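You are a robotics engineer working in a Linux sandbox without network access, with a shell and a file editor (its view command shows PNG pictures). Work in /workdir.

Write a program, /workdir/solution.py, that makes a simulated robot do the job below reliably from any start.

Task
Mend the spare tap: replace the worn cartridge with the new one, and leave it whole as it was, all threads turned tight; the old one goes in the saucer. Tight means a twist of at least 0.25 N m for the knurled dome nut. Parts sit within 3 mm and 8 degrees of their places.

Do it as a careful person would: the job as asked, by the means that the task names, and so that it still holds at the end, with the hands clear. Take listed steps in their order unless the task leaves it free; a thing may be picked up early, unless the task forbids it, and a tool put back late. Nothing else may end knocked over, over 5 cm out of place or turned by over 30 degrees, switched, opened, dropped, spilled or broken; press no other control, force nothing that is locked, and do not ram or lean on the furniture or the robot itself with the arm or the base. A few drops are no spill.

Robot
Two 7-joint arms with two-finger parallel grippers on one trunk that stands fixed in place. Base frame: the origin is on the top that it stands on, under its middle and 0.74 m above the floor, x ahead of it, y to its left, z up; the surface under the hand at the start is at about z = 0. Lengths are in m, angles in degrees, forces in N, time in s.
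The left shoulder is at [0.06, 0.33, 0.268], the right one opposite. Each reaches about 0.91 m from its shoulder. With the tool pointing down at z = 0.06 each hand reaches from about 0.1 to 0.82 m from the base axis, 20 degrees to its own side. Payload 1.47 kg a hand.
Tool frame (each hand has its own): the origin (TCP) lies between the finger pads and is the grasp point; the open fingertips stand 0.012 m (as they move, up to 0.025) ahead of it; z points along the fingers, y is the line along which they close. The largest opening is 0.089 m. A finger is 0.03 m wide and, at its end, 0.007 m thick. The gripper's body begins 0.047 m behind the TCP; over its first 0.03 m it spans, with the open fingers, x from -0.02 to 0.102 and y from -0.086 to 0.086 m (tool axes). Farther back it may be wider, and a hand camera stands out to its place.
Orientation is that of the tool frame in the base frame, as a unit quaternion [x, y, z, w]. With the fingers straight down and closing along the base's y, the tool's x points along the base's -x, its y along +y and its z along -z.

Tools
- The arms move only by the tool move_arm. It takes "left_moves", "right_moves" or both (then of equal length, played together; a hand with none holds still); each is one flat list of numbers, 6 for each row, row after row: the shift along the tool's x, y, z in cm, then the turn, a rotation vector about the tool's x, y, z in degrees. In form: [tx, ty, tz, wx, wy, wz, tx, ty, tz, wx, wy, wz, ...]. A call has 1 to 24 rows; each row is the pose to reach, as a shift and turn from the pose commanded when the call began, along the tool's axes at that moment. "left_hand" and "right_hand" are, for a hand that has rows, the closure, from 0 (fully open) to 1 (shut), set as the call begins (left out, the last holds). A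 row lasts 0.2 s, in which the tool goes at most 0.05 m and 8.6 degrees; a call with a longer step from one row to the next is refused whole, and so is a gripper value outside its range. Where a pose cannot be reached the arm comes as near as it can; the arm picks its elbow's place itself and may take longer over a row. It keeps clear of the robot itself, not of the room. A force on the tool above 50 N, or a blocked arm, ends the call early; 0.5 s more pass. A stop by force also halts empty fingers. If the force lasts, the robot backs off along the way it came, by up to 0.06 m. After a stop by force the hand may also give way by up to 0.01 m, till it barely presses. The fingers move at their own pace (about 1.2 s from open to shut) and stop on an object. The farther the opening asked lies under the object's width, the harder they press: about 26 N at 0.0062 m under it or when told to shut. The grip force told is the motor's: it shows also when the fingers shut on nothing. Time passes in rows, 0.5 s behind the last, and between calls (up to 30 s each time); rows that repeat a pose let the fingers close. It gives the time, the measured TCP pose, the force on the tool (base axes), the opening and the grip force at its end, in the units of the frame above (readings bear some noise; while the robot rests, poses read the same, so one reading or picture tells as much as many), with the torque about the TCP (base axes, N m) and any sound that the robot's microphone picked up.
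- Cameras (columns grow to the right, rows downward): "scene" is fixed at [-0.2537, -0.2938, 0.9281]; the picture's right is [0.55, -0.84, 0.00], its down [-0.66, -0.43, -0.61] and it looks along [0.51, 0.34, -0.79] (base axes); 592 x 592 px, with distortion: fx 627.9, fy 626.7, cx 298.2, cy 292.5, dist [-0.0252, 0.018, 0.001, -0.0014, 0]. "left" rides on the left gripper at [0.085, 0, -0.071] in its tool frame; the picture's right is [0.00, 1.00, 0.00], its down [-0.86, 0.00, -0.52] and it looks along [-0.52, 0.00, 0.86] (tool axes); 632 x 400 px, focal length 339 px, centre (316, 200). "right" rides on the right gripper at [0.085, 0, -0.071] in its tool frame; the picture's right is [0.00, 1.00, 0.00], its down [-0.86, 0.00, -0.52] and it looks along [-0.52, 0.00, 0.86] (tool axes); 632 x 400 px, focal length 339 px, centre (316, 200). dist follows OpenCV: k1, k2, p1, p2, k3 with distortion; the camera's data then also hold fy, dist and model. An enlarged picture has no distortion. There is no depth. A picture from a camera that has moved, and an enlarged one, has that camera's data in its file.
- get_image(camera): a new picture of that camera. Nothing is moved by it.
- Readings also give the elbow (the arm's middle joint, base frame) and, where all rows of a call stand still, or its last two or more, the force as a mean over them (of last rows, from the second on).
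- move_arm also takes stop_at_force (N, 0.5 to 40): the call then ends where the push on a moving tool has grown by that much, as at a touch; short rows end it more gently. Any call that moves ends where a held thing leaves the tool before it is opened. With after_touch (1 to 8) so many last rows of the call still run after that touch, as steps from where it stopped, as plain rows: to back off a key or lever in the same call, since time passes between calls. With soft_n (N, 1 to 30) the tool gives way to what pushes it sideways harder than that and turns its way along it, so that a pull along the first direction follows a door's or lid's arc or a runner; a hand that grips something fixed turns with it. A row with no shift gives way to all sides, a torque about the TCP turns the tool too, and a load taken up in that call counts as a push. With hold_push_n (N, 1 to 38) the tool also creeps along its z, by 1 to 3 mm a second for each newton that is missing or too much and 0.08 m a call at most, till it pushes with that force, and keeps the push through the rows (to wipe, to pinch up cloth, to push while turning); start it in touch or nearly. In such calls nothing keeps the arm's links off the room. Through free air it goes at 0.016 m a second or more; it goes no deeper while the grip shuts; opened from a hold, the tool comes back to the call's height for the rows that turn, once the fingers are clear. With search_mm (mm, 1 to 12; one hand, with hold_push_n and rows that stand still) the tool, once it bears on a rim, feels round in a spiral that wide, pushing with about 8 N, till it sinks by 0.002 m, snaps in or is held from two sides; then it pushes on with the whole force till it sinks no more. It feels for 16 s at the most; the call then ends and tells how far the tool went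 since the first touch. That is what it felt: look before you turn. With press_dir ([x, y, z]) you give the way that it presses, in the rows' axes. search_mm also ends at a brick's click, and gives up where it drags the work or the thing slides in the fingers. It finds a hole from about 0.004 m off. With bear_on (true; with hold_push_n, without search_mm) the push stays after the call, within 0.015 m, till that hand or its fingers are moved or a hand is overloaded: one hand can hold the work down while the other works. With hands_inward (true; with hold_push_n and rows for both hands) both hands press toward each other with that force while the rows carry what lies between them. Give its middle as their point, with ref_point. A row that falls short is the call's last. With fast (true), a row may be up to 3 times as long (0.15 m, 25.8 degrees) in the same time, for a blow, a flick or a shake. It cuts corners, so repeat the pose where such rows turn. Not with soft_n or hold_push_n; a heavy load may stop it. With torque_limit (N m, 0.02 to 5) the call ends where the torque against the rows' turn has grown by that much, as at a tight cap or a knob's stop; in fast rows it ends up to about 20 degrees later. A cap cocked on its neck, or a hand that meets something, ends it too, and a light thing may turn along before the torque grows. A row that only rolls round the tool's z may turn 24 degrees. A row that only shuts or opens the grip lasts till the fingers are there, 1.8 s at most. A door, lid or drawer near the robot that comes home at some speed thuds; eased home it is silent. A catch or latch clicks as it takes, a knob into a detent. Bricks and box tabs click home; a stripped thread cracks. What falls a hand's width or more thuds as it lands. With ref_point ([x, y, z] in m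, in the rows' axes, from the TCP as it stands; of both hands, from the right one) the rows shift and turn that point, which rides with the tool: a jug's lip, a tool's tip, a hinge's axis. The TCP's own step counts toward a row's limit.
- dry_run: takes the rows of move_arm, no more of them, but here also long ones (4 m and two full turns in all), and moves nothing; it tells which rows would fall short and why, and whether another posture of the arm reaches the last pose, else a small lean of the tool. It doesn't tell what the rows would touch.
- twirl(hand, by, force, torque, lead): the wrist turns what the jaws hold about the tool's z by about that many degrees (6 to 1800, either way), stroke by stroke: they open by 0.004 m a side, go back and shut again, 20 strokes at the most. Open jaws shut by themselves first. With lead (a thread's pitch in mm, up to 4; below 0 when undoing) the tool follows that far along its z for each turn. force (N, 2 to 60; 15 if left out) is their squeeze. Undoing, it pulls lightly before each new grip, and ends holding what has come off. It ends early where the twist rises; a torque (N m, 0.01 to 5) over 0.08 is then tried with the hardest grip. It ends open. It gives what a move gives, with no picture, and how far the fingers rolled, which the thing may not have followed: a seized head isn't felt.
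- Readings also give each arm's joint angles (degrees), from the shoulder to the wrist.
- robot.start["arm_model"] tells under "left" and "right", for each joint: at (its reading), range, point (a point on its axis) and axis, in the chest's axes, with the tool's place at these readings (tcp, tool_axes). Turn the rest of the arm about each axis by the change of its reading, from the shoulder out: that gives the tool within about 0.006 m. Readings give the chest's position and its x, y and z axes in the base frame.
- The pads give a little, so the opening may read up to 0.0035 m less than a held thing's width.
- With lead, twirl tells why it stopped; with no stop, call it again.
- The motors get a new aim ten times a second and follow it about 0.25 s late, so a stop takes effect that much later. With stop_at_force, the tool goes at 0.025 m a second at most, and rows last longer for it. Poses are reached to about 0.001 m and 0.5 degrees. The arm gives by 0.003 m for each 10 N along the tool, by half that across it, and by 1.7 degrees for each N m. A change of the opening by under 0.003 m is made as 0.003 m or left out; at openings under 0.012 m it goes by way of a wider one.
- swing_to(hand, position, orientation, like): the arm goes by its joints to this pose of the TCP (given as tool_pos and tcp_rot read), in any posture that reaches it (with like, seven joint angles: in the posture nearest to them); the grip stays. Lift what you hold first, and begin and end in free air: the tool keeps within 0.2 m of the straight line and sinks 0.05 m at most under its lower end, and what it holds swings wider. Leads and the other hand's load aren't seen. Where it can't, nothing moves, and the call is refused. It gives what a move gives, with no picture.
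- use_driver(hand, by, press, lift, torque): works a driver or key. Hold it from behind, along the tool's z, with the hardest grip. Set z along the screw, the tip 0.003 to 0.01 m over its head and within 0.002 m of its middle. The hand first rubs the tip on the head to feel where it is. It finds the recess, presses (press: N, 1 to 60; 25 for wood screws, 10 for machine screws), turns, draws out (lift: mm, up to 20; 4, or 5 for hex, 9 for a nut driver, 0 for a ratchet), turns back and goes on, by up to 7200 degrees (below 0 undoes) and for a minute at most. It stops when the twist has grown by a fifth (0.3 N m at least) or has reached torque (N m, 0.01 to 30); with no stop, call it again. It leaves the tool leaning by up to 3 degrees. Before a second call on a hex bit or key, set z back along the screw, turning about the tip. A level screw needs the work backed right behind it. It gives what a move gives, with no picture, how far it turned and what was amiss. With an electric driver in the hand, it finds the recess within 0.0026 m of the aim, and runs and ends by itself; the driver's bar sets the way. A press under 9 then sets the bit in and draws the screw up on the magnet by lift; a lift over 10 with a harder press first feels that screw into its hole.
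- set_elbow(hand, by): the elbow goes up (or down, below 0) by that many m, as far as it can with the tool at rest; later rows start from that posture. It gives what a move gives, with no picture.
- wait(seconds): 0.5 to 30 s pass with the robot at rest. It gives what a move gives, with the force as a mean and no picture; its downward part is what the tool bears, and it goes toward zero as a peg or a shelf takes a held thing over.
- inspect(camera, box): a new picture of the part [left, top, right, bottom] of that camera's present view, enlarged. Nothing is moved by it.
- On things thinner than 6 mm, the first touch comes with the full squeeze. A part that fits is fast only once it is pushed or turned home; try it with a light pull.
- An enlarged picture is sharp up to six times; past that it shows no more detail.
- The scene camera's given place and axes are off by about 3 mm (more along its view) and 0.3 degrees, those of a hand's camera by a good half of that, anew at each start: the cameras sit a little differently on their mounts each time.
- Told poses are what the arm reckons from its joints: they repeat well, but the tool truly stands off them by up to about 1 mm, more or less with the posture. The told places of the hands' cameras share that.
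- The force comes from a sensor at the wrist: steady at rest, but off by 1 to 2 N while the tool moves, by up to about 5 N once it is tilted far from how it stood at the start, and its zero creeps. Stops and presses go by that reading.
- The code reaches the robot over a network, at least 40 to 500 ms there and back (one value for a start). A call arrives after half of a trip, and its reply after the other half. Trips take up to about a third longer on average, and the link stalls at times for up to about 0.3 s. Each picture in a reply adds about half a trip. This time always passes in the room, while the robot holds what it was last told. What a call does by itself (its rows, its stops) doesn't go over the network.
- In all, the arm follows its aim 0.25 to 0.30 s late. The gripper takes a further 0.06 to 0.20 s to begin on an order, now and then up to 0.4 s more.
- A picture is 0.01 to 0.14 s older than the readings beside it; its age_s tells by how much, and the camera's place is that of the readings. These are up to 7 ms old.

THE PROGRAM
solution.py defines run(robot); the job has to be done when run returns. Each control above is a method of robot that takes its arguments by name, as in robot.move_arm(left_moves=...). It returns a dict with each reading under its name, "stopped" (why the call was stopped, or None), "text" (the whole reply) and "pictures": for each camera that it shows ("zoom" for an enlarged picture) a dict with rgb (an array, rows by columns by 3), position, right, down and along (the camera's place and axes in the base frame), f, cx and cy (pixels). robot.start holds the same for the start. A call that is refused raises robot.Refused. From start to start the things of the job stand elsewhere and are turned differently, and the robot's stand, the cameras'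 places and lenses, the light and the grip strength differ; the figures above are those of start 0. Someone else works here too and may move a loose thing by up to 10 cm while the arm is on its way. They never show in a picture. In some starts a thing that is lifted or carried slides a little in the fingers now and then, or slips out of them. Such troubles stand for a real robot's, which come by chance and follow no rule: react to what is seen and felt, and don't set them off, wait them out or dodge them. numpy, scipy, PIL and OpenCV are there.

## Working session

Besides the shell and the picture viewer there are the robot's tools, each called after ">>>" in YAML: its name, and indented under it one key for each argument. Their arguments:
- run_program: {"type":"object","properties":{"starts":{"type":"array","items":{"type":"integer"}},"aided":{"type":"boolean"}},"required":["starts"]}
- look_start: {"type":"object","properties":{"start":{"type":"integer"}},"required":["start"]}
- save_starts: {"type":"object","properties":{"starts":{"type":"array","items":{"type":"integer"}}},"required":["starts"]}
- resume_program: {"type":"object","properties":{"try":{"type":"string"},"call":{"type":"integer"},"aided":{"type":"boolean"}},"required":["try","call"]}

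Start 0 reads:
time_s: 0.0
left_tool_pos: [0.3686, 0.1327, 0.4524]
left_tcp_rot: [0.0, 1.0, 0.0, 0.0]
left_wrist_force: [0.0, 0.0, 0.0]
left_torque: [0.0, 0.0, 0.0]
left_opening: 0.0888
left_grip_force: 0.0
left_joint angles: [57.4, -17.9, -18.7, 96.6, -5.7, 100.3, -141.5]
left_elbow: [0.0509, 0.375, 0.562]
right_tool_pos: [0.3699, -0.129, 0.4224]
right_tcp_rot: [0.001, 1.0, 0.0, 0.0]
right_wrist_force: [0.0, 0.0, 0.0]
right_torque: [0.0, 0.0, 0.0]
right_opening: 0.0888
right_grip_force: 0.0
right_joint angles: [60.7, -19.8, -21.0, 103.1, -7.0, 95.4, -139.8]
right_elbow: [0.05, -0.386, 0.56]
chest position: [-0.0001, -0.0, 0.268]
chest axes: [[1.0, -0.0002, 0.0], [0.0002, 1.0, 0.0], [0.0, 0.0, 1.0]]
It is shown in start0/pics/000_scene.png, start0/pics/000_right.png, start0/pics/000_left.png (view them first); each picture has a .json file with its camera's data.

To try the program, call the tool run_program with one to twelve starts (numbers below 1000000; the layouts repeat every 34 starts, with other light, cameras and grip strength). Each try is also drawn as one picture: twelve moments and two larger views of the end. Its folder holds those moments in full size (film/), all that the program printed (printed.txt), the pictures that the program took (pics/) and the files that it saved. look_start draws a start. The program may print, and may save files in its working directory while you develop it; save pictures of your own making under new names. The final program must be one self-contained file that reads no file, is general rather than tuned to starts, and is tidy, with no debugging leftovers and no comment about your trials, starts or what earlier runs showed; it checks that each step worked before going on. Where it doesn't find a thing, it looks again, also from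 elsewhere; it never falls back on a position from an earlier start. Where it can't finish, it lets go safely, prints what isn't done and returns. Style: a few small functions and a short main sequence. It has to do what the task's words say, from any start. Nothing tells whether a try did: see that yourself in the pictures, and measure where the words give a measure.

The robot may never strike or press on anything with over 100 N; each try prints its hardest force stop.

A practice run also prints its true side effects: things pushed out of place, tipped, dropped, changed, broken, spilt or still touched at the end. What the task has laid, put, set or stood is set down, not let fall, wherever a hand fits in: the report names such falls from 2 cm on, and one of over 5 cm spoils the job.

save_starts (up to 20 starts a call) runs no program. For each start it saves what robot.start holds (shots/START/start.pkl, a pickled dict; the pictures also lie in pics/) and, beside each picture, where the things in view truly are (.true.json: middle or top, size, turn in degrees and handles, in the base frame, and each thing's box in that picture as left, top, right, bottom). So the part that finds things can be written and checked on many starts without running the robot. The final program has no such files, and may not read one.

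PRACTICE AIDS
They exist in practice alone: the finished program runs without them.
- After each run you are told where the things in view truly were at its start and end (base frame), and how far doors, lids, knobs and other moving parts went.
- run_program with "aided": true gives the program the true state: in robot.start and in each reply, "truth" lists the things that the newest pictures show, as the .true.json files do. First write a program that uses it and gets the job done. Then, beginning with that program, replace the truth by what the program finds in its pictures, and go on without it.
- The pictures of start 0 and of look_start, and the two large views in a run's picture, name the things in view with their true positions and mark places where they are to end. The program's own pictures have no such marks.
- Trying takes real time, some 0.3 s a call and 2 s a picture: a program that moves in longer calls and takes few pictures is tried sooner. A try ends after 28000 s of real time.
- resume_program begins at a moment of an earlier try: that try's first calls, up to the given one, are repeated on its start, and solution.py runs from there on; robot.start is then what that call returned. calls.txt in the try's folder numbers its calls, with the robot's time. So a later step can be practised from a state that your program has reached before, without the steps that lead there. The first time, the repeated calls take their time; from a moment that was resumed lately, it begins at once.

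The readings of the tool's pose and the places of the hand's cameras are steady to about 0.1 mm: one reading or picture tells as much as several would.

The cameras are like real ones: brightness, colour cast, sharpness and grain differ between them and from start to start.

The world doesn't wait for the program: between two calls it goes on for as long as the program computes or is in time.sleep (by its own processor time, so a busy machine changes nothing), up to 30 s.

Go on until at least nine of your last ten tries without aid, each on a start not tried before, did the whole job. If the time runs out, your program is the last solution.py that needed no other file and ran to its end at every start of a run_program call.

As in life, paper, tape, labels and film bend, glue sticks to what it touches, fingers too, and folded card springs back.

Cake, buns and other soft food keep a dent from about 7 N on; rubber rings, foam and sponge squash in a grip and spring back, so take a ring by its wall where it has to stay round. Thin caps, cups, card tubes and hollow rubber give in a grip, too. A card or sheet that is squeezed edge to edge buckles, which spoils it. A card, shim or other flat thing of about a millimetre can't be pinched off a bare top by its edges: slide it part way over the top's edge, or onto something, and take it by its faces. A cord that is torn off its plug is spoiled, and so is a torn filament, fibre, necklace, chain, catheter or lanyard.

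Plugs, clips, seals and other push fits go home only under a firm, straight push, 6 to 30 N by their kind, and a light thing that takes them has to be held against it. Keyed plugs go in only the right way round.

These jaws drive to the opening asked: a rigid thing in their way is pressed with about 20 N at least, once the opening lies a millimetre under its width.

```bash
cd /workdir; ls -laR . | head -50; cat start0/pics/*.json; nproc; python3 -c "import numpy, scipy, cv2; print(numpy.__version__, scipy.__version__, cv2.__version__)"
```

```text
.:
total 16
drwxr-xr-x  4 agent agent 4096 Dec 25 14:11 .
drwxr-xr-x 22 root  root  4096 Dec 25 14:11 ..
drwxr-xr-x  2 agent agent 4096 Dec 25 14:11 pics
drwxr-xr-x  3 agent agent 4096 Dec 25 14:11 start0

./pics:
total 8
drwxr-xr-x 2 agent agent 4096 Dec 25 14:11 .
drwxr-xr-x 4 agent agent 4096 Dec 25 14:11 ..

./start0:
total 12
drwxr-xr-x 3 agent agent 4096 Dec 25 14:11 .
drwxr-xr-x 4 agent agent 4096 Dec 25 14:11 ..
drwxr-xr-x 2 agent agent 4096 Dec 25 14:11 pics

./start0/pics:
total 1032
drwxr-xr-x 2 agent agent   4096 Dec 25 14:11 .
drwxr-xr-x 3 agent agent   4096 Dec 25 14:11 ..
-rw-r--r-- 1 agent agent    196 Jan  1  1970 000_left.json
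-rw-r--r-- 1 agent agent 303493 Jan  1  1970 000_left.png
-rw-r--r-- 1 agent agent    197 Jan  1  1970 000_right.json
-rw-r--r-- 1 agent agent 255937 Jan  1  1970 000_right.png
-rw-r--r-- 1 agent agent    277 Jan  1  1970 000_scene.json
-rw-r--r-- 1 agent agent 469752 Jan  1  1970 000_scene.png
{"position": [0.283, 0.1334, 0.5246], "right": [0.0011, 1.0, -0.0012], "down": [0.8557, -0.0003, 0.5175], "along": [0.5175, -0.0016, -0.8557], "f": 338.9, "cx": 316.0, "cy": 200.0, "age_s": 0.031}{"position": [0.2846, -0.128, 0.4928], "right": [0.0024, 1.0, -0.0003], "down": [0.8558, -0.0019, 0.5173], "along": [0.5173, -0.0015, -0.8558], "f": 338.9, "cx": 316.0, "cy": 200.0, "age_s": 0.015}{"position": [-0.2537, -0.2938, 0.9281], "right": [0.5489, -0.8359, 0.0], "down": [-0.6593, -0.4329, -0.6148], "along": [0.5139, 0.3375, -0.7887], "f": 627.9, "cx": 298.2, "cy": 292.5, "fy": 626.7, "dist": [-0.0252, 0.018, 0.001, -0.0014, 0], "model": "radial", "age_s": 0.092}2
2.3.5 1.16.1 4.12.0
```

View /workdir/start0/pics/000_scene.png

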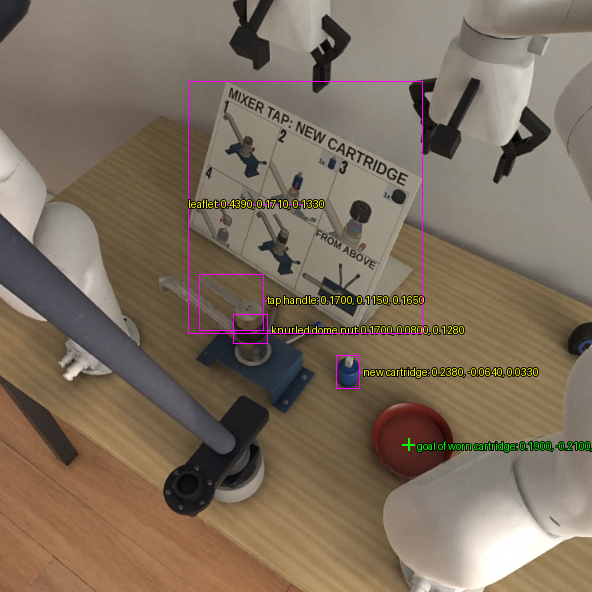

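View /workdir/start0/pics/000_right.png

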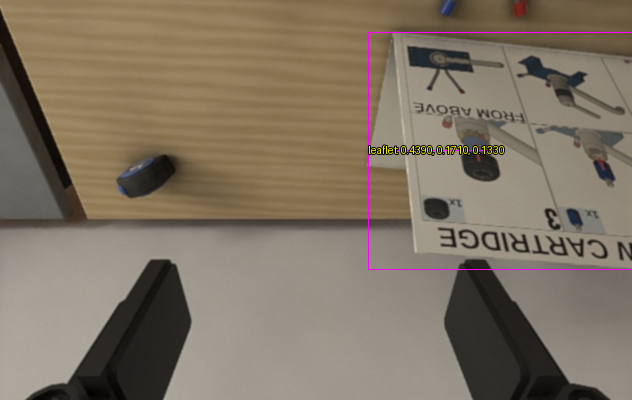

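View /workdir/start0/pics/000_left.png

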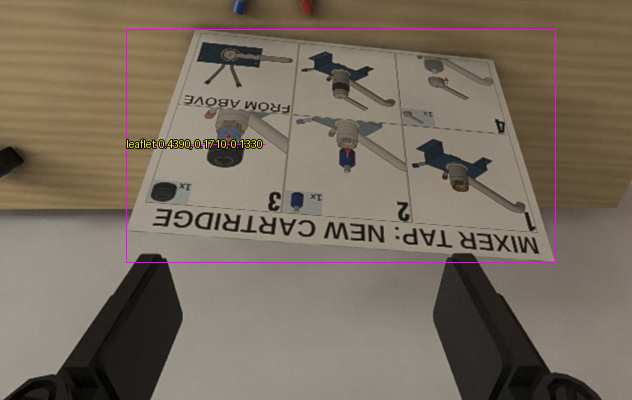

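>>> save_starts:
  starts: [0,1,2,3,4,5,6,7,8,9,10,11,12,13,14,15,16,17,18,19]

```text
shots/0: start.pkl, pics/000_scene.true.json, pics/000_right.true.json, pics/000_left.true.json
shots/1: start.pkl, pics/000_scene.true.json, pics/000_right.true.json, pics/000_left.true.json
shots/2: start.pkl, pics/000_scene.true.json, pics/000_right.true.json, pics/000_left.true.json
shots/3: start.pkl, pics/000_scene.true.json, pics/000_right.true.json, pics/000_left.true.json
shots/4: start.pkl, pics/000_scene.true.json, pics/000_right.true.json, pics/000_left.true.json
shots/5: start.pkl, pics/000_scene.true.json, pics/000_right.true.json, pics/000_left.true.json
shots/6: start.pkl, pics/000_scene.true.json, pics/000_right.true.json, pics/000_left.true.json
shots/7: start.pkl, pics/000_scene.true.json, pics/000_right.true.json, pics/000_left.true.json
shots/8: start.pkl, pics/000_scene.true.json, pics/000_right.true.json, pics/000_left.true.json
shots/9: start.pkl, pics/000_scene.true.json, pics/000_right.true.json, pics/000_left.true.json
shots/10: start.pkl, pics/000_scene.true.json, pics/000_right.true.json, pics/000_left.true.json
shots/11: start.pkl, pics/000_scene.true.json, pics/000_right.true.json, pics/000_left.true.json
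shots/12: start.pkl, pics/000_scene.true.json, pics/000_right.true.json, pics/000_left.true.json
shots/13: start.pkl, pics/000_scene.true.json, pics/000_right.true.json, pics/000_left.true.json
shots/14: start.pkl, pics/000_scene.true.json, pics/000_right.true.json, pics/000_left.true.json
shots/15: start.pkl, pics/000_scene.true.json, pics/000_right.true.json, pics/000_left.true.json
shots/16: start.pkl, pics/000_scene.true.json, pics/000_right.true.json, pics/000_left.true.json
shots/17: start.pkl, pics/000_scene.true.json, pics/000_right.true.json, pics/000_left.true.json
shots/18: start.pkl, pics/000_scene.true.json, pics/000_right.true.json, pics/000_left.true.json
shots/19: start.pkl, pics/000_scene.true.json, pics/000_right.true.json, pics/000_left.true.json
```

>>> look_start:
  start: 1

```text
time_s: 0.0
left_tool_pos: [0.3866, 0.4071, 0.3619]
left_tcp_rot: [-0.002, 1.0, -0.003, 0.001]
left_wrist_force: [0.0, 0.0, 0.0]
left_torque: [0.0, 0.0, 0.0]
left_opening: 0.0888
left_grip_force: 0.1
left_joint angles: [-100.1, -58.7, 46.1, 116.7, 40.4, 107.3, 122.6]
left_elbow: [0.1379, 0.1092, 0.4511]
right_tool_pos: [0.3177, -0.041, 0.4015]
right_tcp_rot: [0.0, 1.0, 0.0, 0.0]
right_wrist_force: [0.0, 0.0, 0.0]
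right_torque: [0.0, 0.0, 0.0]
right_opening: 0.0888
right_grip_force: 0.1
right_joint angles: [40.1, -16.0, 6.6, 104.7, 1.8, 91.2, -133.5]
right_elbow: [0.0331, -0.3451, 0.564]
chest position: [-0.0001, 0.0, 0.2682]
chest axes: [[1.0, 0.0, 0.0], [0.0, 1.0, 0.0], [0.0, 0.0, 1.0]]
pictures: runs/002_start1/pics/000_scene.png, runs/002_start1/pics/000_right.png, runs/002_start1/pics/000_left.png
```

```bash
cd /workdir; cat shots/0/pics/000_scene.true.json; echo; cat shots/1/pics/000_scene.true.json; echo; python3 -c "
import pickle
d=pickle.load(open('shots/0/start.pkl','rb'))
for k,v in d.items():
    if k=='pictures':
        for c,p in v.items(): print(c,{a:(b.shape if a=='rgb' else b) for a,b in p.items()})
    else: print(k,':',v)
"
```

```text
{"time_s": 0.0, "things": [{"name": "new cartridge", "centre": [0.238, -0.064, 0.033], "size": [0.035, 0.038, 0.065], "yaw": 96.0, "tilt": 0, "foot_top_z": [0.0, 0.065], "box": [336, 355, 359, 388]}, {"name": "knurled dome nut", "centre": [0.17, 0.08, 0.128], "size": [0.051, 0.051, 0.029], "yaw": -90.0, "tilt": 0, "foot_top_z": [0.114, 0.143], "box": [233, 314, 267, 343]}, {"name": "tap handle", "centre": [0.17, 0.115, 0.165], "size": [0.112, 0.042, 0.042], "yaw": -90.0, "tilt": 0, "foot_top_z": [0.144, 0.186], "box": [199, 274, 263, 330]}, {"name": "scrap tray", "top": [0.19, -0.21, 0.004], "size": [0.082, 0.082], "yaw": -90.0}, {"name": "leaflet", "centre": [0.439, 0.171, 0.133], "size": [0.42, 0.193, 0.265], "yaw": -95.0, "tilt": 0, "foot_top_z": [0.0, 0.265], "box": [188, 81, 422, 333]}]}
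{"time_s": 0.0, "things": [{"name": "new cartridge", "centre": [0.048, 0.129, 0.033], "size": [0.035, 0.038, 0.065], "yaw": 2.0, "tilt": 0, "foot_top_z": [0.0, 0.065], "box": [247, 312, 270, 345]}, {"name": "knurled dome nut", "centre": [0.17, 0.08, 0.128], "size": [0.051, 0.051, 0.029], "yaw": -90.0, "tilt": 0, "foot_top_z": [0.114, 0.143], "box": [326, 272, 362, 303]}, {"name": "tap handle", "centre": [0.17, 0.115, 0.165], "size": [0.112, 0.042, 0.042], "yaw": -90.0, "tilt": 0, "foot_top_z": [0.144, 0.186], "box": [310, 216, 360, 289]}, {"name": "scrap tray", "top": [0.166, -0.138, 0.004], "size": [0.082, 0.082], "yaw": 97.0}, {"name": "leaflet", "centre": [0.437, 0.176, 0.133], "size": [0.42, 0.193, 0.265], "yaw": -81.0, "tilt": 0, "foot_top_z": [0.0, 0.265], "box": [325, 36, 544, 332]}, {"name": "saucer", "centre": [0.166, -0.138, 0.012], "size": [0.128, 0.125, 0.023], "yaw": 97.0, "tilt": 0, "foot_top_z": [0.0, 0.023], "box": [371, 393, 460, 474]}]}
stopped : None
text : time_s: 0.0
left_tool_pos: [0.3686, 0.1327, 0.4524]
left_tcp_rot: [0.0, 1.0, 0.0, 0.0]
left_wrist_force: [0.0, 0.0, 0.0]
left_torque: [0.0, 0.0, 0.0]
left_opening: 0.0888
left_grip_force: 0.0
left_joint angles: [57.4, -17.9, -18.7, 96.6, -5.7, 100.3, -141.5]
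left_elbow: [0.0509, 0.375, 0.562]
right_tool_pos: [0.3699, -0.129, 0.4224]
right_tcp_rot: [0.001, 1.0, 0.0, 0.0]
right_wrist_force: [0.0, 0.0, 0.0]
right_torque: [0.0, 0.0, 0.0]
right_opening: 0.0888
right_grip_force: 0.0
right_joint angles: [60.7, -19.8, -21.0, 103.1, -7.0, 95.4, -139.8]
right_elbow: [0.05, -0.386, 0.56]
chest position: [-0.0001, -0.0, 0.268]
chest axes: [[1.0, -0.0002, 0.0], [0.0002, 1.0, 0.0], [0.0, 0.0, 1.0]]
time_s : 0.0
left_tool_pos : [0.3686, 0.1327, 0.4524]
left_tcp_rot : [0.0, 1.0, 0.0, 0.0]
left_wrist_force : [0.0, 0.0, 0.0]
left_torque : [0.0, 0.0, 0.0]
left_opening : 0.0888
left_grip_force : 0.0
left_joint angles : [57.4, -17.9, -18.7, 96.6, -5.7, 100.3, -141.5]
left_elbow : [0.0509, 0.375, 0.562]
right_tool_pos : [0.3699, -0.129, 0.4224]
right_tcp_rot : [0.001, 1.0, 0.0, 0.0]
right_wrist_force : [0.0, 0.0, 0.0]
right_torque : [0.0, 0.0, 0.0]
right_opening : 0.0888
right_grip_force : 0.0
right_joint angles : [60.7, -19.8, -21.0, 103.1, -7.0, 95.4, -139.8]
right_elbow : [0.05, -0.386, 0.56]
chest position : [-0.0001, -0.0, 0.268]
chest axes : [[1.0, -0.0002, 0.0], [0.0002, 1.0, 0.0], [0.0, 0.0, 1.0]]
scene {'position': array([-0.2537, -0.2938,  0.9281]), 'right': array([ 0.5489, -0.8359,  0.    ]), 'down': array([-0.6593, -0.4329, -0.6148]), 'along': array([ 0.5139,  0.3375, -0.7887]), 'f': 627.9, 'cx': 298.2, 'cy': 292.5, 'fy': 626.7, 'dist': array([-0.0252,  0.018 ,  0.001 , -0.0014,  0.    ]), 'model': 'radial', 'age_s': 0.092, 'rgb': (592, 592, 3)}
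right {'position': array([ 0.2846, -0.128 ,  0.4928]), 'right': array([ 2.4e-03,  1.0e+00, -3.0e-04]), 'down': array([ 0.8558, -0.0019,  0.5173]), 'along': array([ 0.5173, -0.0015, -0.8558]), 'f': 338.9, 'cx': 316.0, 'cy': 200.0, 'age_s': 0.015, 'rgb': (400, 632, 3)}
left {'position': array([0.283 , 0.1334, 0.5246]), 'right': array([ 0.0011,  1.    , -0.0012]), 'down': array([ 8.557e-01, -3.000e-04,  5.175e-01]), 'along': array([ 0.5175, -0.0016, -0.8557]), 'f': 338.9, 'cx': 316.0, 'cy': 200.0, 'age_s': 0.031, 'rgb': (400, 632, 3)}
arm_model : {'left': {'at': [57.37, -17.87, -18.71, 96.65, -5.74, 100.28, -141.5], 'range': [[-175.0, 175.0], [-116.0, 118.0], [-175.0, 175.0], [-3.0, 181.0], [-175.0, 175.0], [-95.0, 178.0], [-175.0, 175.0]], 'point': [[0.06, 0.33, 0.0], [0.06, 0.33, 0.0], [0.0115, 0.4057, 0.2789], [0.0512, 0.375, 0.2942], [0.3091, 0.1799, 0.4312], [0.3091, 0.1799, 0.4312], [0.3686, 0.1326, 0.3342]], 'axis': [[0.0, 0.0, -1.0], [0.8421, 0.5393, 0.0], [0.1655, -0.2585, -0.9517], [0.633, 0.7679, -0.0984], [-0.7703, 0.6121, -0.1786], [0.6221, 0.7829, 0.0], [-0.0001, 0.0, 1.0]], 'slides': [False, False, False, False, False, False, False], 'tcp': [0.3686, 0.1326, 0.1844], 'tool_axes': [[-1.0, -0.0004, -0.0001], [-0.0004, 1.0, 0.0], [0.0001, 0.0, -1.0]]}, 'right': {'at': [60.65, -19.82, -21.05, 103.14, -6.99, 95.39, -139.85], 'range': [[-175.0, 175.0], [-116.0, 118.0], [-175.0, 175.0], [-3.0, 181.0], [-175.0, 175.0], [-95.0, 178.0], [-175.0, 175.0]], 'point': [[0.06, -0.33, 0.0], [0.06, -0.33, 0.0], [0.0113, -0.4166, 0.2757], [0.0503, -0.3857, 0.2923], [0.3118, -0.178, 0.4012], [0.3118, -0.178, 0.4012], [0.3699, -0.129, 0.3042]], 'axis': [[0.0, 0.0, 1.0], [-0.8716, 0.4901, 0.0], [-0.1662, -0.2956, 0.9407], [-0.6479, 0.7519, 0.1218], [0.7617, 0.641, 0.0944], [-0.644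, 0.7651, 0.0006], [0.0, 0.0007, -1.0]], 'slides': [False, False, False, False, False, False, False], 'tcp': [0.3699, -0.1289, 0.1544], 'tool_axes': [[-1.0, 0.0011, 0.0], [0.0011, 1.0, 0.0007], [0.0, 0.0007, -1.0]]}}
```

>>> save_starts:
  starts: [20,21,22,23,24,25,26,27,28,29,30,31,32,33]

```text
shots/20: start.pkl, pics/000_scene.true.json, pics/000_right.true.json, pics/000_left.true.json
shots/21: start.pkl, pics/000_scene.true.json, pics/000_right.true.json, pics/000_left.true.json
shots/22: start.pkl, pics/000_scene.true.json, pics/000_right.true.json, pics/000_left.true.json
shots/23: start.pkl, pics/000_scene.true.json, pics/000_right.true.json, pics/000_left.true.json
shots/24: start.pkl, pics/000_scene.true.json, pics/000_right.true.json, pics/000_left.true.json
shots/25: start.pkl, pics/000_scene.true.json, pics/000_right.true.json, pics/000_left.true.json
shots/26: start.pkl, pics/000_scene.true.json, pics/000_right.true.json, pics/000_left.true.json
shots/27: start.pkl, pics/000_scene.true.json, pics/000_right.true.json, pics/000_left.true.json
shots/28: start.pkl, pics/000_scene.true.json, pics/000_right.true.json, pics/000_left.true.json
shots/29: start.pkl, pics/000_scene.true.json, pics/000_right.true.json, pics/000_left.true.json
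shots/30: start.pkl, pics/000_scene.true.json, pics/000_right.true.json, pics/000_left.true.json
shots/31: start.pkl, pics/000_scene.true.json, pics/000_right.true.json, pics/000_left.true.json
shots/32: start.pkl, pics/000_scene.true.json, pics/000_right.true.json, pics/000_left.true.json
shots/33: start.pkl, pics/000_scene.true.json, pics/000_right.true.json, pics/000_left.true.json
```

View /workdir/runs/002_start1/pics/000_scene.png

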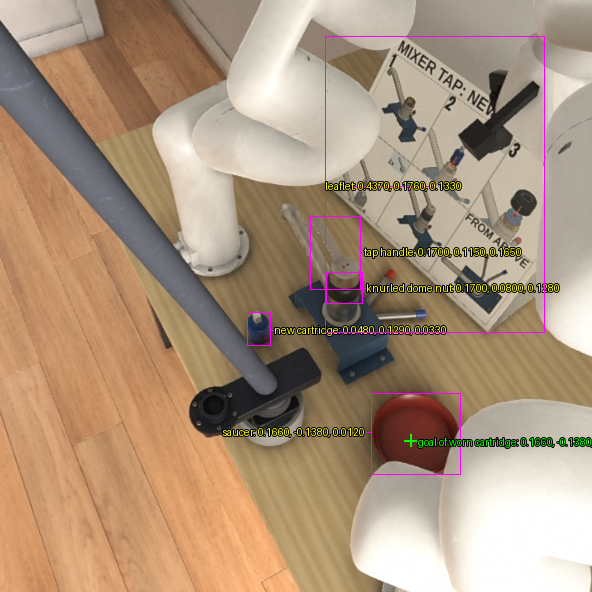

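```bash
cd /workdir; python3 -c "
import pickle, json
for s in range(34):
    d=pickle.load(open(f'shots/{s}/start.pkl','rb'))
    T={}
    for c in ['scene','left','right']:
        for t in json.load(open(f'shots/{s}/pics/000_{c}.true.json'))['things']:
            T[t['name']]=t
    print(s, ' | '.join(f\"{n}: {t.get('centre',t.get('top'))} {t['yaw']}\" for n,t in sorted(T.items())))
print()
for s in range(34):
    d=pickle.load(open(f'shots/{s}/start.pkl','rb'))
    print(s, d['left_tool_pos'], d['left_joint angles'], d['right_tool_pos'], d['right_joint angles'], d['pictures']['scene']['position'], d['pictures']['scene']['f'], d['chest position'])
"
python3 -c "
from PIL import Image
import pickle
for k in range(4):
    im=Image.new('RGB',(592*3,592*3))
    for i in range(9):
        s=k*9+i
        if s>33: break
        d=pickle.load(open(f'/workdir/shots/{s}/start.pkl','rb'))
        im.paste(Image.fromarray(d['pictures']['scene']['rgb']),(592*(i%3),592*(i//3)))
    im.save(f'/workdir/pics/mont{k}.png')
"
```

```text
0 knurled dome nut: [0.17, 0.08, 0.128] -90.0 | leaflet: [0.439, 0.171, 0.133] -95.0 | new cartridge: [0.238, -0.064, 0.033] 96.0 | scrap tray: [0.19, -0.21, 0.004] -90.0 | tap handle: [0.17, 0.115, 0.165] -90.0
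1 knurled dome nut: [0.17, 0.08, 0.128] -90.0 | leaflet: [0.437, 0.176, 0.133] -81.0 | new cartridge: [0.048, 0.129, 0.033] 2.0 | saucer: [0.166, -0.138, 0.012] 97.0 | scrap tray: [0.166, -0.138, 0.004] 97.0 | tap handle: [0.17, 0.115, 0.165] -90.0
2 knurled dome nut: [0.17, 0.18, 0.128] -90.0 | leaflet: [0.421, 0.204, 0.133] -85.0 | new cartridge: [0.075, -0.079, 0.033] 18.0 | saucer: [0.19, -0.11, 0.012] -90.0 | scrap tray: [0.19, -0.11, 0.004] -90.0 | tap handle: [0.17, 0.215, 0.165] -90.0
3 knurled dome nut: [0.17, 0.13, 0.128] -90.0 | leaflet: [0.455, 0.174, 0.133] -90.0 | saucer: [0.19, -0.021, 0.012] -46.0 | scrap tray: [0.19, -0.021, 0.004] -46.0 | tap handle: [0.17, 0.165, 0.165] -90.0
4 knurled dome nut: [0.17, 0.08, 0.128] -90.0 | leaflet: [0.466, 0.194, 0.133] -90.0 | new cartridge: [0.091, -0.04, 0.033] 103.0 | scrap tray: [0.19, -0.21, 0.004] -90.0 | tap handle: [0.17, 0.115, 0.165] -90.0
5 knurled dome nut: [0.17, 0.08, 0.128] -90.0 | leaflet: [0.456, -0.005, 0.133] -100.0 | new cartridge: [0.014, -0.1, 0.033] 91.0 | saucer: [0.19, -0.21, 0.012] -90.0 | tap handle: [0.17, 0.115, 0.165] -90.0
6 knurled dome nut: [0.17, 0.08, 0.128] -90.0 | leaflet: [0.428, 0.035, 0.133] -85.0 | new cartridge: [0.127, -0.074, 0.033] 130.0 | scrap tray: [0.19, -0.21, 0.004] -90.0 | tap handle: [0.17, 0.115, 0.165] -90.0
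7 knurled dome nut: [0.17, 0.08, 0.128] -90.0 | leaflet: [0.481, 0.131, 0.133] -96.0 | new cartridge: [0.111, -0.04, 0.033] 46.0 | tap handle: [0.17, 0.115, 0.165] -90.0 | tape measure: [0.52, -0.39, 0.033] -70.0
8 knurled dome nut: [0.17, 0.13, 0.128] -90.0 | leaflet: [0.429, 0.096, 0.133] -100.0 | new cartridge: [0.039, 0.094, 0.033] -101.0 | scrap tray: [0.19, -0.16, 0.004] -90.0 | tap handle: [0.17, 0.165, 0.165] -90.0
9 knurled dome nut: [0.17, -0.02, 0.128] -90.0 | leaflet: [0.464, -0.054, 0.133] -100.0 | new cartridge: [0.005, -0.125, 0.033] -60.0 | saucer: [0.178, -0.196, 0.012] 79.0 | tap handle: [0.17, 0.015, 0.165] -90.0 | tape measure: [0.52, -0.49, 0.033] -70.0
10 knurled dome nut: [0.17, 0.08, 0.128] -90.0 | leaflet: [0.404, 0.155, 0.133] -81.0 | new cartridge: [0.043, -0.111, 0.033] -139.0 | saucer: [0.172, -0.104, 0.012] -21.0 | scrap tray: [0.172, -0.104, 0.004] -21.0 | tap handle: [0.17, 0.115, 0.165] -90.0
11 knurled dome nut: [0.17, 0.08, 0.128] -90.0 | leaflet: [0.43, -0.032, 0.133] -94.0 | new cartridge: [0.109, -0.061, 0.033] 48.0 | tap handle: [0.17, 0.115, 0.165] -90.0
12 knurled dome nut: [0.17, 0.08, 0.128] -90.0 | leaflet: [0.479, 0.085, 0.133] -97.0 | new cartridge: [0.263, -0.022, 0.033] 152.0 | saucer: [0.19, -0.21, 0.012] -90.0 | scrap tray: [0.19, -0.21, 0.004] -90.0 | tap handle: [0.17, 0.115, 0.165] -90.0
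13 knurled dome nut: [0.17, 0.08, 0.128] -90.0 | leaflet: [0.45, 0.003, 0.133] -86.0 | scrap tray: [0.19, -0.21, 0.004] -90.0 | tap handle: [0.17, 0.115, 0.165] -90.0
14 knurled dome nut: [0.17, 0.13, 0.128] -90.0 | leaflet: [0.478, 0.199, 0.133] -95.0 | new cartridge: [0.195, -0.036, 0.033] -95.0 | tap handle: [0.17, 0.165, 0.165] -90.0
15 knurled dome nut: [0.13, 0.02, 0.128] 90.0 | new cartridge: [0.29, 0.127, 0.033] 101.0 | scrap tray: [0.241, 0.292, 0.004] -139.0 | tap handle: [0.13, -0.015, 0.165] 90.0
16 knurled dome nut: [0.17, 0.08, 0.128] -90.0 | leaflet: [0.445, -0.018, 0.133] -93.0 | new cartridge: [0.076, -0.108, 0.033] -99.0 | saucer: [0.19, -0.21, 0.012] -90.0 | tap handle: [0.17, 0.115, 0.165] -90.0
17 knurled dome nut: [0.17, 0.08, 0.128] -90.0 | leaflet: [0.406, -0.019, 0.133] -100.0 | new cartridge: [0.194, -0.106, 0.033] 155.0 | saucer: [0.19, -0.21, 0.012] -90.0 | tap handle: [0.17, 0.115, 0.165] -90.0
18 knurled dome nut: [0.08, 0.17, 0.128] 90.0 | new cartridge: [0.245, 0.303, 0.033] -146.0 | scrap tray: [0.06, 0.46, 0.004] 90.0 | tap handle: [0.08, 0.135, 0.165] 90.0
19 knurled dome nut: [0.17, 0.18, 0.128] -90.0 | leaflet: [0.418, 0.152, 0.133] -101.0 | new cartridge: [0.029, -0.141, 0.033] 135.0 | saucer: [0.185, 0.016, 0.012] 13.0 | scrap tray: [0.185, 0.016, 0.004] 13.0 | tap handle: [0.17, 0.215, 0.165] -90.0
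20 knurled dome nut: [0.17, 0.18, 0.128] -90.0 | leaflet: [0.428, 0.278, 0.133] -94.0 | new cartridge: [0.236, 0.121, 0.033] -94.0 | tap handle: [0.17, 0.215, 0.165] -90.0
21 knurled dome nut: [0.17, 0.08, 0.128] -90.0 | leaflet: [0.451, 0.062, 0.133] -87.0 | new cartridge: [0.225, -0.056, 0.033] -149.0 | scrap tray: [0.19, -0.21, 0.004] -90.0 | tap handle: [0.17, 0.115, 0.165] -90.0
22 knurled dome nut: [0.17, 0.08, 0.128] -90.0 | leaflet: [0.469, 0.062, 0.133] -100.0 | new cartridge: [0.267, -0.04, 0.033] -173.0 | tap handle: [0.17, 0.115, 0.165] -90.0
23 knurled dome nut: [0.17, 0.13, 0.128] -90.0 | leaflet: [0.434, 0.103, 0.133] -106.0 | new cartridge: [0.187, -0.02, 0.033] -23.0 | scrap tray: [0.101, -0.146, 0.004] -101.0 | tap handle: [0.17, 0.165, 0.165] -90.0
24 knurled dome nut: [0.17, 0.08, 0.128] -90.0 | leaflet: [0.472, -0.022, 0.133] -86.0 | new cartridge: [0.042, -0.085, 0.033] -112.0 | saucer: [0.167, -0.129, 0.012] 83.0 | scrap tray: [0.167, -0.129, 0.004] 83.0 | tap handle: [0.17, 0.115, 0.165] -90.0
25 knurled dome nut: [0.17, 0.08, 0.128] -90.0 | leaflet: [0.424, 0.12, 0.133] -98.0 | new cartridge: [0.089, -0.197, 0.033] 145.0 | scrap tray: [0.206, -0.072, 0.004] 178.0 | tap handle: [0.17, 0.115, 0.165] -90.0
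26 knurled dome nut: [0.17, 0.18, 0.128] -90.0 | leaflet: [0.422, 0.215, 0.133] -83.0 | new cartridge: [0.076, 0.147, 0.033] 22.0 | scrap tray: [0.19, -0.11, 0.004] -90.0 | tap handle: [0.17, 0.215, 0.165] -90.0
27 knurled dome nut: [0.17, 0.18, 0.128] -90.0 | leaflet: [0.447, 0.255, 0.133] -74.0 | new cartridge: [0.12, -0.177, 0.033] 49.0 | scrap tray: [0.171, 0.004, 0.004] -176.0 | tap handle: [0.17, 0.215, 0.165] -90.0
28 knurled dome nut: [0.17, 0.08, 0.128] -90.0 | leaflet: [0.46, -0.015, 0.133] -101.0 | new cartridge: [0.232, -0.066, 0.033] -21.0 | scrap tray: [0.106, -0.184, 0.004] 172.0 | tap handle: [0.17, 0.115, 0.165] -90.0
29 knurled dome nut: [0.17, 0.08, 0.128] -90.0 | leaflet: [0.437, 0.181, 0.133] -86.0 | new cartridge: [0.134, -0.094, 0.033] 166.0 | scrap tray: [0.19, -0.21, 0.004] -90.0 | tap handle: [0.17, 0.115, 0.165] -90.0
30 knurled dome nut: [0.17, 0.08, 0.128] -90.0 | leaflet: [0.42, -0.028, 0.133] -99.0 | new cartridge: [0.183, -0.056, 0.033] 136.0 | scrap tray: [0.091, -0.189, 0.004] -102.0 | tap handle: [0.17, 0.115, 0.165] -90.0
31 knurled dome nut: [0.08, 0.17, 0.128] 90.0 | new cartridge: [0.18, 0.292, 0.033] -117.0 | scrap tray: [0.06, 0.46, 0.004] 90.0 | tap handle: [0.08, 0.135, 0.165] 90.0
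32 knurled dome nut: [0.17, 0.08, 0.128] -90.0 | leaflet: [0.456, 0.027, 0.133] -77.0 | new cartridge: [0.103, -0.228, 0.033] -48.0 | saucer: [0.202, -0.086, 0.012] 44.0 | scrap tray: [0.202, -0.086, 0.004] 44.0 | tap handle: [0.17, 0.115, 0.165] -90.0
33 knurled dome nut: [0.17, 0.08, 0.128] -90.0 | leaflet: [0.422, 0.032, 0.133] -104.0 | new cartridge: [0.164, -0.082, 0.033] 112.0 | saucer: [0.19, -0.21, 0.012] -90.0 | tap handle: [0.17, 0.115, 0.165] -90.0

0 [0.3686, 0.1327, 0.4524] [57.4, -17.9, -18.7, 96.6, -5.7, 100.3, -141.5] [0.3699, -0.129, 0.4224] [60.7, -19.8, -21.0, 103.1, -7.0, 95.4, -139.8] [-0.2537 -0.2938  0.9281] 627.9 [-0.0001, -0.0, 0.268]
1 [0.3866, 0.4071, 0.3619] [-100.1, -58.7, 46.1, 116.7, 40.4, 107.3, 122.6] [0.3177, -0.041, 0.4015] [40.1, -16.0, 6.6, 104.7, 1.8, 91.2, -133.5] [-0.1565 -0.3779  0.9335] 663.3 [-0.0001, 0.0, 0.2682]
2 [0.3757, 0.4739, 0.4412] [-49.1, -22.4, 17.5, 102.4, 6.7, 99.1, 148.2] [0.3868, 0.0599, 0.3413] [45.6, 6.1, 4.8, 91.1, -0.5, 82.8, -129.6] [-0.1776 -0.294   0.975 ] 504.8 [-0.0, 0.0001, 0.2681]
3 [0.333, 0.3217, 0.3912] [77.3, -58.4, -35.2, 119.7, -31.5, 110.2, -135.0] [0.3916, 0.0073, 0.3967] [41.1, 0.6, 4.4, 88.4, 0.0, 90.9, -134.5] [-0.3152  0.5853  0.8121] 509.6 [-0.0001, -0.0001, 0.2678]
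4 [0.3532, 0.1685, 0.4421] [45.3, -23.8, -11.4, 104.0, -4.6, 99.4, -146.0] [0.356, -0.1634, 0.4668] [70.7, -24.3, -27.9, 96.9, -11.5, 104.6, -137.9] [-0.1816 -0.4231  0.9503] 647.7 [-0.0, -0.0001, 0.2681]
5 [0.3744, 0.1136, 0.381] [53.4, -18.6, -15.2, 109.9, -4.8, 88.1, -140.9] [0.35, -0.1751, 0.4052] [69.2, -31.6, -27.4, 112.5, -14.0, 95.9, -136.1] [-0.2633 -0.4272  0.8818] 635.9 [0.0, -0.0, 0.2679]
6 [0.3714, 0.125, 0.4621] [44.6, -14.8, -8.8, 93.0, -2.3, 101.7, -144.3] [0.3641, -0.1446, 0.4582] [65.0, -20.8, -24.2, 97.1, -8.7, 101.6, -139.9] [-0.3402  0.5137  1.194 ] 769.3 [0.0001, -0.0, 0.268]
7 [0.3634, 0.1449, 0.3935] [48.9, -22.9, -13.2, 111.5, -5.1, 90.9, -143.4] [0.36, -0.1521, 0.373] [61.8, -27.0, -23.0, 116.4, -10.2, 88.8, -138.9] [-0.2587 -0.5215  0.8196] 719.5 [0.0001, 0.0001, 0.268]
8 [0.281, 0.2732, 0.4271] [61.1, -49.6, -21.1, 118.4, -16.8, 108.5, -138.4] [0.3186, 0.0348, 0.4611] [45.8, -0.1, 8.8, 78.1, 0.0, 102.0, -125.3] [-0.2791  0.576   0.8178] 667.8 [-0.0001, -0.0002, 0.268]
9 [0.3914, 0.0035, 0.3858] [39.6, -1.4, 4.8, 92.6, 0.1, 88.8, -135.6] [0.3405, -0.3131, 0.395] [74.0, -53.9, -35.2, 118.7, -29.1, 107.2, -138.0] [-0.2856 -0.5109  0.89  ] 572.8 [-0.0001, 0.0002, 0.268]
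10 [0.3377, 0.1985, 0.3861] [60.6, -35.6, -22.8, 119.4, -13.2, 93.8, -139.2] [0.3708, -0.1269, 0.3761] [56.1, -21.2, -17.9, 112.5, -6.4, 87.8, -140.4] [-0.4062  0.473   0.7545] 549.8 [0.0002, -0.0001, 0.2678]
11 [0.3671, 0.1375, 0.3684] [56.3, -23.3, -18.7, 115.3, -7.3, 87.0, -140.5] [0.3557, -0.1635, 0.44] [70.2, -26.8, -27.6, 103.5, -12.3, 100.4, -137.1] [-0.5937 -0.6251  0.9313] 769.3 [0.0001, 0.0002, 0.268]
12 [0.3509, 0.1738, 0.4456] [45.7, -24.6, -11.9, 103.9, -5.1, 100.1, -146.0] [0.3565, -0.1605, 0.3885] [68.8, -29.4, -27.5, 114.2, -13.1, 92.4, -136.2] [-0.067   1.0351  0.8041] 769.3 [0.0002, -0.0, 0.2681]
13 [0.3399, 0.3138, 0.3923] [54.9, -45.4, -29.0, 120.6, -20.5, 100.3, -150.3] [0.4569, -0.0709, 0.4363] [-2.8, 4.4, 38.4, 78.3, -2.8, 98.3, -144.8] [-0.17    0.5272  0.8372] 659.3 [0.0, 0.0002, 0.2681]
14 [0.3399, 0.314, 0.379] [49.6, -44.5, -27.1, 123.5, -18.8, 97.3, -153.0] [0.3912, -0.0107, 0.4258] [38.3, -0.3, 5.7, 84.5, 0.0, 95.7, -136.1] [-0.2484 -0.4439  0.8685] 659.8 [0.0001, -0.0, 0.2681]
15 [0.3959, 0.4813, 0.4171] [-52.7, -20.4, 21.5, 104.5, 7.5, 94.6, 148.2] [0.3914, 0.0097, 0.4002] [41.2, 1.2, 4.5, 87.2, -0.1, 91.6, -134.2] [ 0.5409 -0.4637  0.8345] 557.4 [-0.0001, -0.0001, 0.2681]
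16 [0.3533, 0.1691, 0.4379] [45.3, -24.1, -11.5, 104.9, -4.8, 98.9, -146.0] [0.3557, -0.1628, 0.3885] [68.7, -29.9, -27.5, 114.5, -13.3, 92.5, -136.2] [-0.432  -0.4807  0.6596] 707.6 [0.0001, -0.0001, 0.2679]
17 [0.3592, 0.1571, 0.3724] [48.6, -25.9, -13.8, 117.2, -6.0, 88.0, -143.6] [0.3622, -0.1503, 0.3959] [61.3, -25.4, -22.3, 111.5, -9.4, 92.0, -139.3] [-0.2397 -0.3997  0.834 ] 733.0 [-0.0, -0.0002, 0.268]
18 [0.2655, 0.2879, 0.4637] [60.2, -48.7, -19.3, 111.3, -15.8, 115.1, -139.7] [0.3915, 0.0156, 0.4243] [42.5, 3.6, 3.9, 80.2, -0.3, 96.2, -133.6] [ 1.126  -0.6366  1.1759] 769.3 [-0.0, -0.0, 0.268]
19 [0.4576, 0.486, 0.4014] [-81.3, -14.4, 50.7, 97.2, 11.1, 92.0, 148.8] [0.3146, 0.0605, 0.4242] [52.8, 0.8, 4.1, 83.6, -0.1, 95.5, -123.1] [-0.3218 -0.5184  0.7316] 619.3 [0.0001, -0.0001, 0.2678]
20 [0.4299, 0.4987, 0.3966] [-51.5, -13.6, 22.8, 102.3, 5.2, 90.4, 150.9] [0.3155, 0.056, 0.4184] [51.5, -0.2, 4.9, 85.7, 0.0, 94.5, -123.5] [-0.4341 -0.7033  0.8736] 769.3 [-0.0, -0.0001, 0.268]
21 [0.3432, 0.1891, 0.4588] [54.5, -27.1, -18.1, 102.3, -8.3, 103.5, -143.6] [0.3641, -0.144, 0.4254] [60.9, -22.4, -21.5, 104.5, -8.1, 96.4, -140.0] [-0.1266  0.0915  1.0094] 660.1 [-0.0001, -0.0001, 0.2681]
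22 [0.351, 0.1734, 0.4246] [74.5, -31.3, -30.1, 108.1, -15.4, 99.3, -134.4] [0.3703, -0.1274, 0.4604] [56.8, -16.2, -18.1, 93.9, -5.1, 101.5, -141.7] [-0.2605 -0.472   0.7629] 623.7 [0.0, 0.0, 0.268]
23 [0.2871, 0.2667, 0.4558] [56.6, -43.9, -19.0, 111.5, -13.9, 110.2, -142.2] [0.32, -0.0128, 0.462] [44.0, -7.5, 5.9, 86.1, 0.8, 101.4, -130.0] [-0.5826 -0.3135  1.1221] 769.3 [0.0, -0.0, 0.2681]
24 [0.3423, 0.1898, 0.4127] [68.1, -33.9, -26.5, 112.7, -14.6, 98.0, -136.5] [0.3823, -0.0848, 0.3648] [43.5, -13.9, -5.3, 109.0, -1.3, 84.9, -141.6] [-0.7531  0.9272  1.3186] 769.3 [0.0001, 0.0002, 0.2681]
25 [0.3484, 0.1787, 0.3674] [74.2, -36.2, -31.5, 120.3, -17.9, 91.6, -132.6] [0.3505, -0.1741, 0.4449] [70.2, -28.5, -27.4, 103.7, -13.0, 101.8, -137.0] [-0.3231 -0.3923  0.8623] 640.0 [0.0, -0.0, 0.268]
26 [0.3498, 0.4695, 0.4295] [-40.0, -27.0, 9.7, 108.7, 4.4, 98.0, 149.2] [0.3202, 0.0097, 0.4554] [47.9, -4.7, 4.3, 84.3, 0.3, 100.3, -127.8] [-0.1417 -0.3255  0.9607] 554.2 [-0.0, -0.0001, 0.268]
27 [0.3544, 0.4094, 0.4027] [-54.2, -36.0, 24.6, 116.2, 14.2, 97.0, 147.9] [0.3194, 0.026, 0.4656] [49.2, -1.1, 4.7, 78.4, 0.1, 102.6, -126.1] [-0.1019  0.0063  0.7841] 247.9 [0.0002, -0.0002, 0.268]
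28 [0.3633, 0.1473, 0.4128] [76.8, -27.2, -32.2, 107.3, -14.2, 96.0, -133.9] [0.3778, -0.1016, 0.455] [45.4, -11.7, -8.0, 91.5, -1.7, 100.3, -142.7] [-0.1339  0.4595  0.8691] 585.1 [-0.0, -0.0001, 0.2679]
29 [0.3729, 0.1193, 0.4018] [54.0, -18.6, -15.8, 106.4, -5.0, 91.6, -141.1] [0.3538, -0.1678, 0.4487] [70.3, -26.9, -27.6, 102.0, -12.3, 102.0, -137.2] [-0.0542 -0.4563  0.9145] 703.4 [-0.0002, 0.0001, 0.2681]
30 [0.3442, 0.1865, 0.4046] [67.3, -33.6, -26.3, 114.1, -14.3, 96.5, -136.7] [0.3786, -0.1001, 0.3608] [49.1, -16.6, -11.1, 111.8, -3.2, 84.5, -141.2] [-0.4273 -0.3547  0.7033] 638.3 [0.0001, -0.0, 0.268]
31 [0.3776, 0.4937, 0.4285] [-54.1, -21.7, 19.7, 103.6, 7.2, 96.8, 145.2] [0.3194, 0.0227, 0.444] [49.1, -3.5, 4.4, 85.0, 0.3, 98.5, -126.6] [ 0.7052 -0.1813  0.7131] 585.4 [-0.0001, -0.0, 0.2678]
32 [0.3525, 0.1711, 0.4508] [45.4, -23.7, -11.6, 102.3, -4.8, 100.8, -146.2] [0.3698, -0.1277, 0.4135] [58.4, -19.8, -19.3, 104.9, -6.4, 94.0, -140.4] [-0.3784  0.5753  1.1458] 769.3 [0.0001, 0.0001, 0.2679]
33 [0.3699, 0.1272, 0.3884] [47.6, -20.1, -11.3, 110.3, -3.9, 89.5, -143.0] [0.3465, -0.1821, 0.3967] [68.8, -33.6, -27.4, 115.2, -14.8, 95.1, -135.9] [-0.5525 -0.4003  1.08  ] 769.3 [-0.0001, 0.0002, 0.2679]
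```

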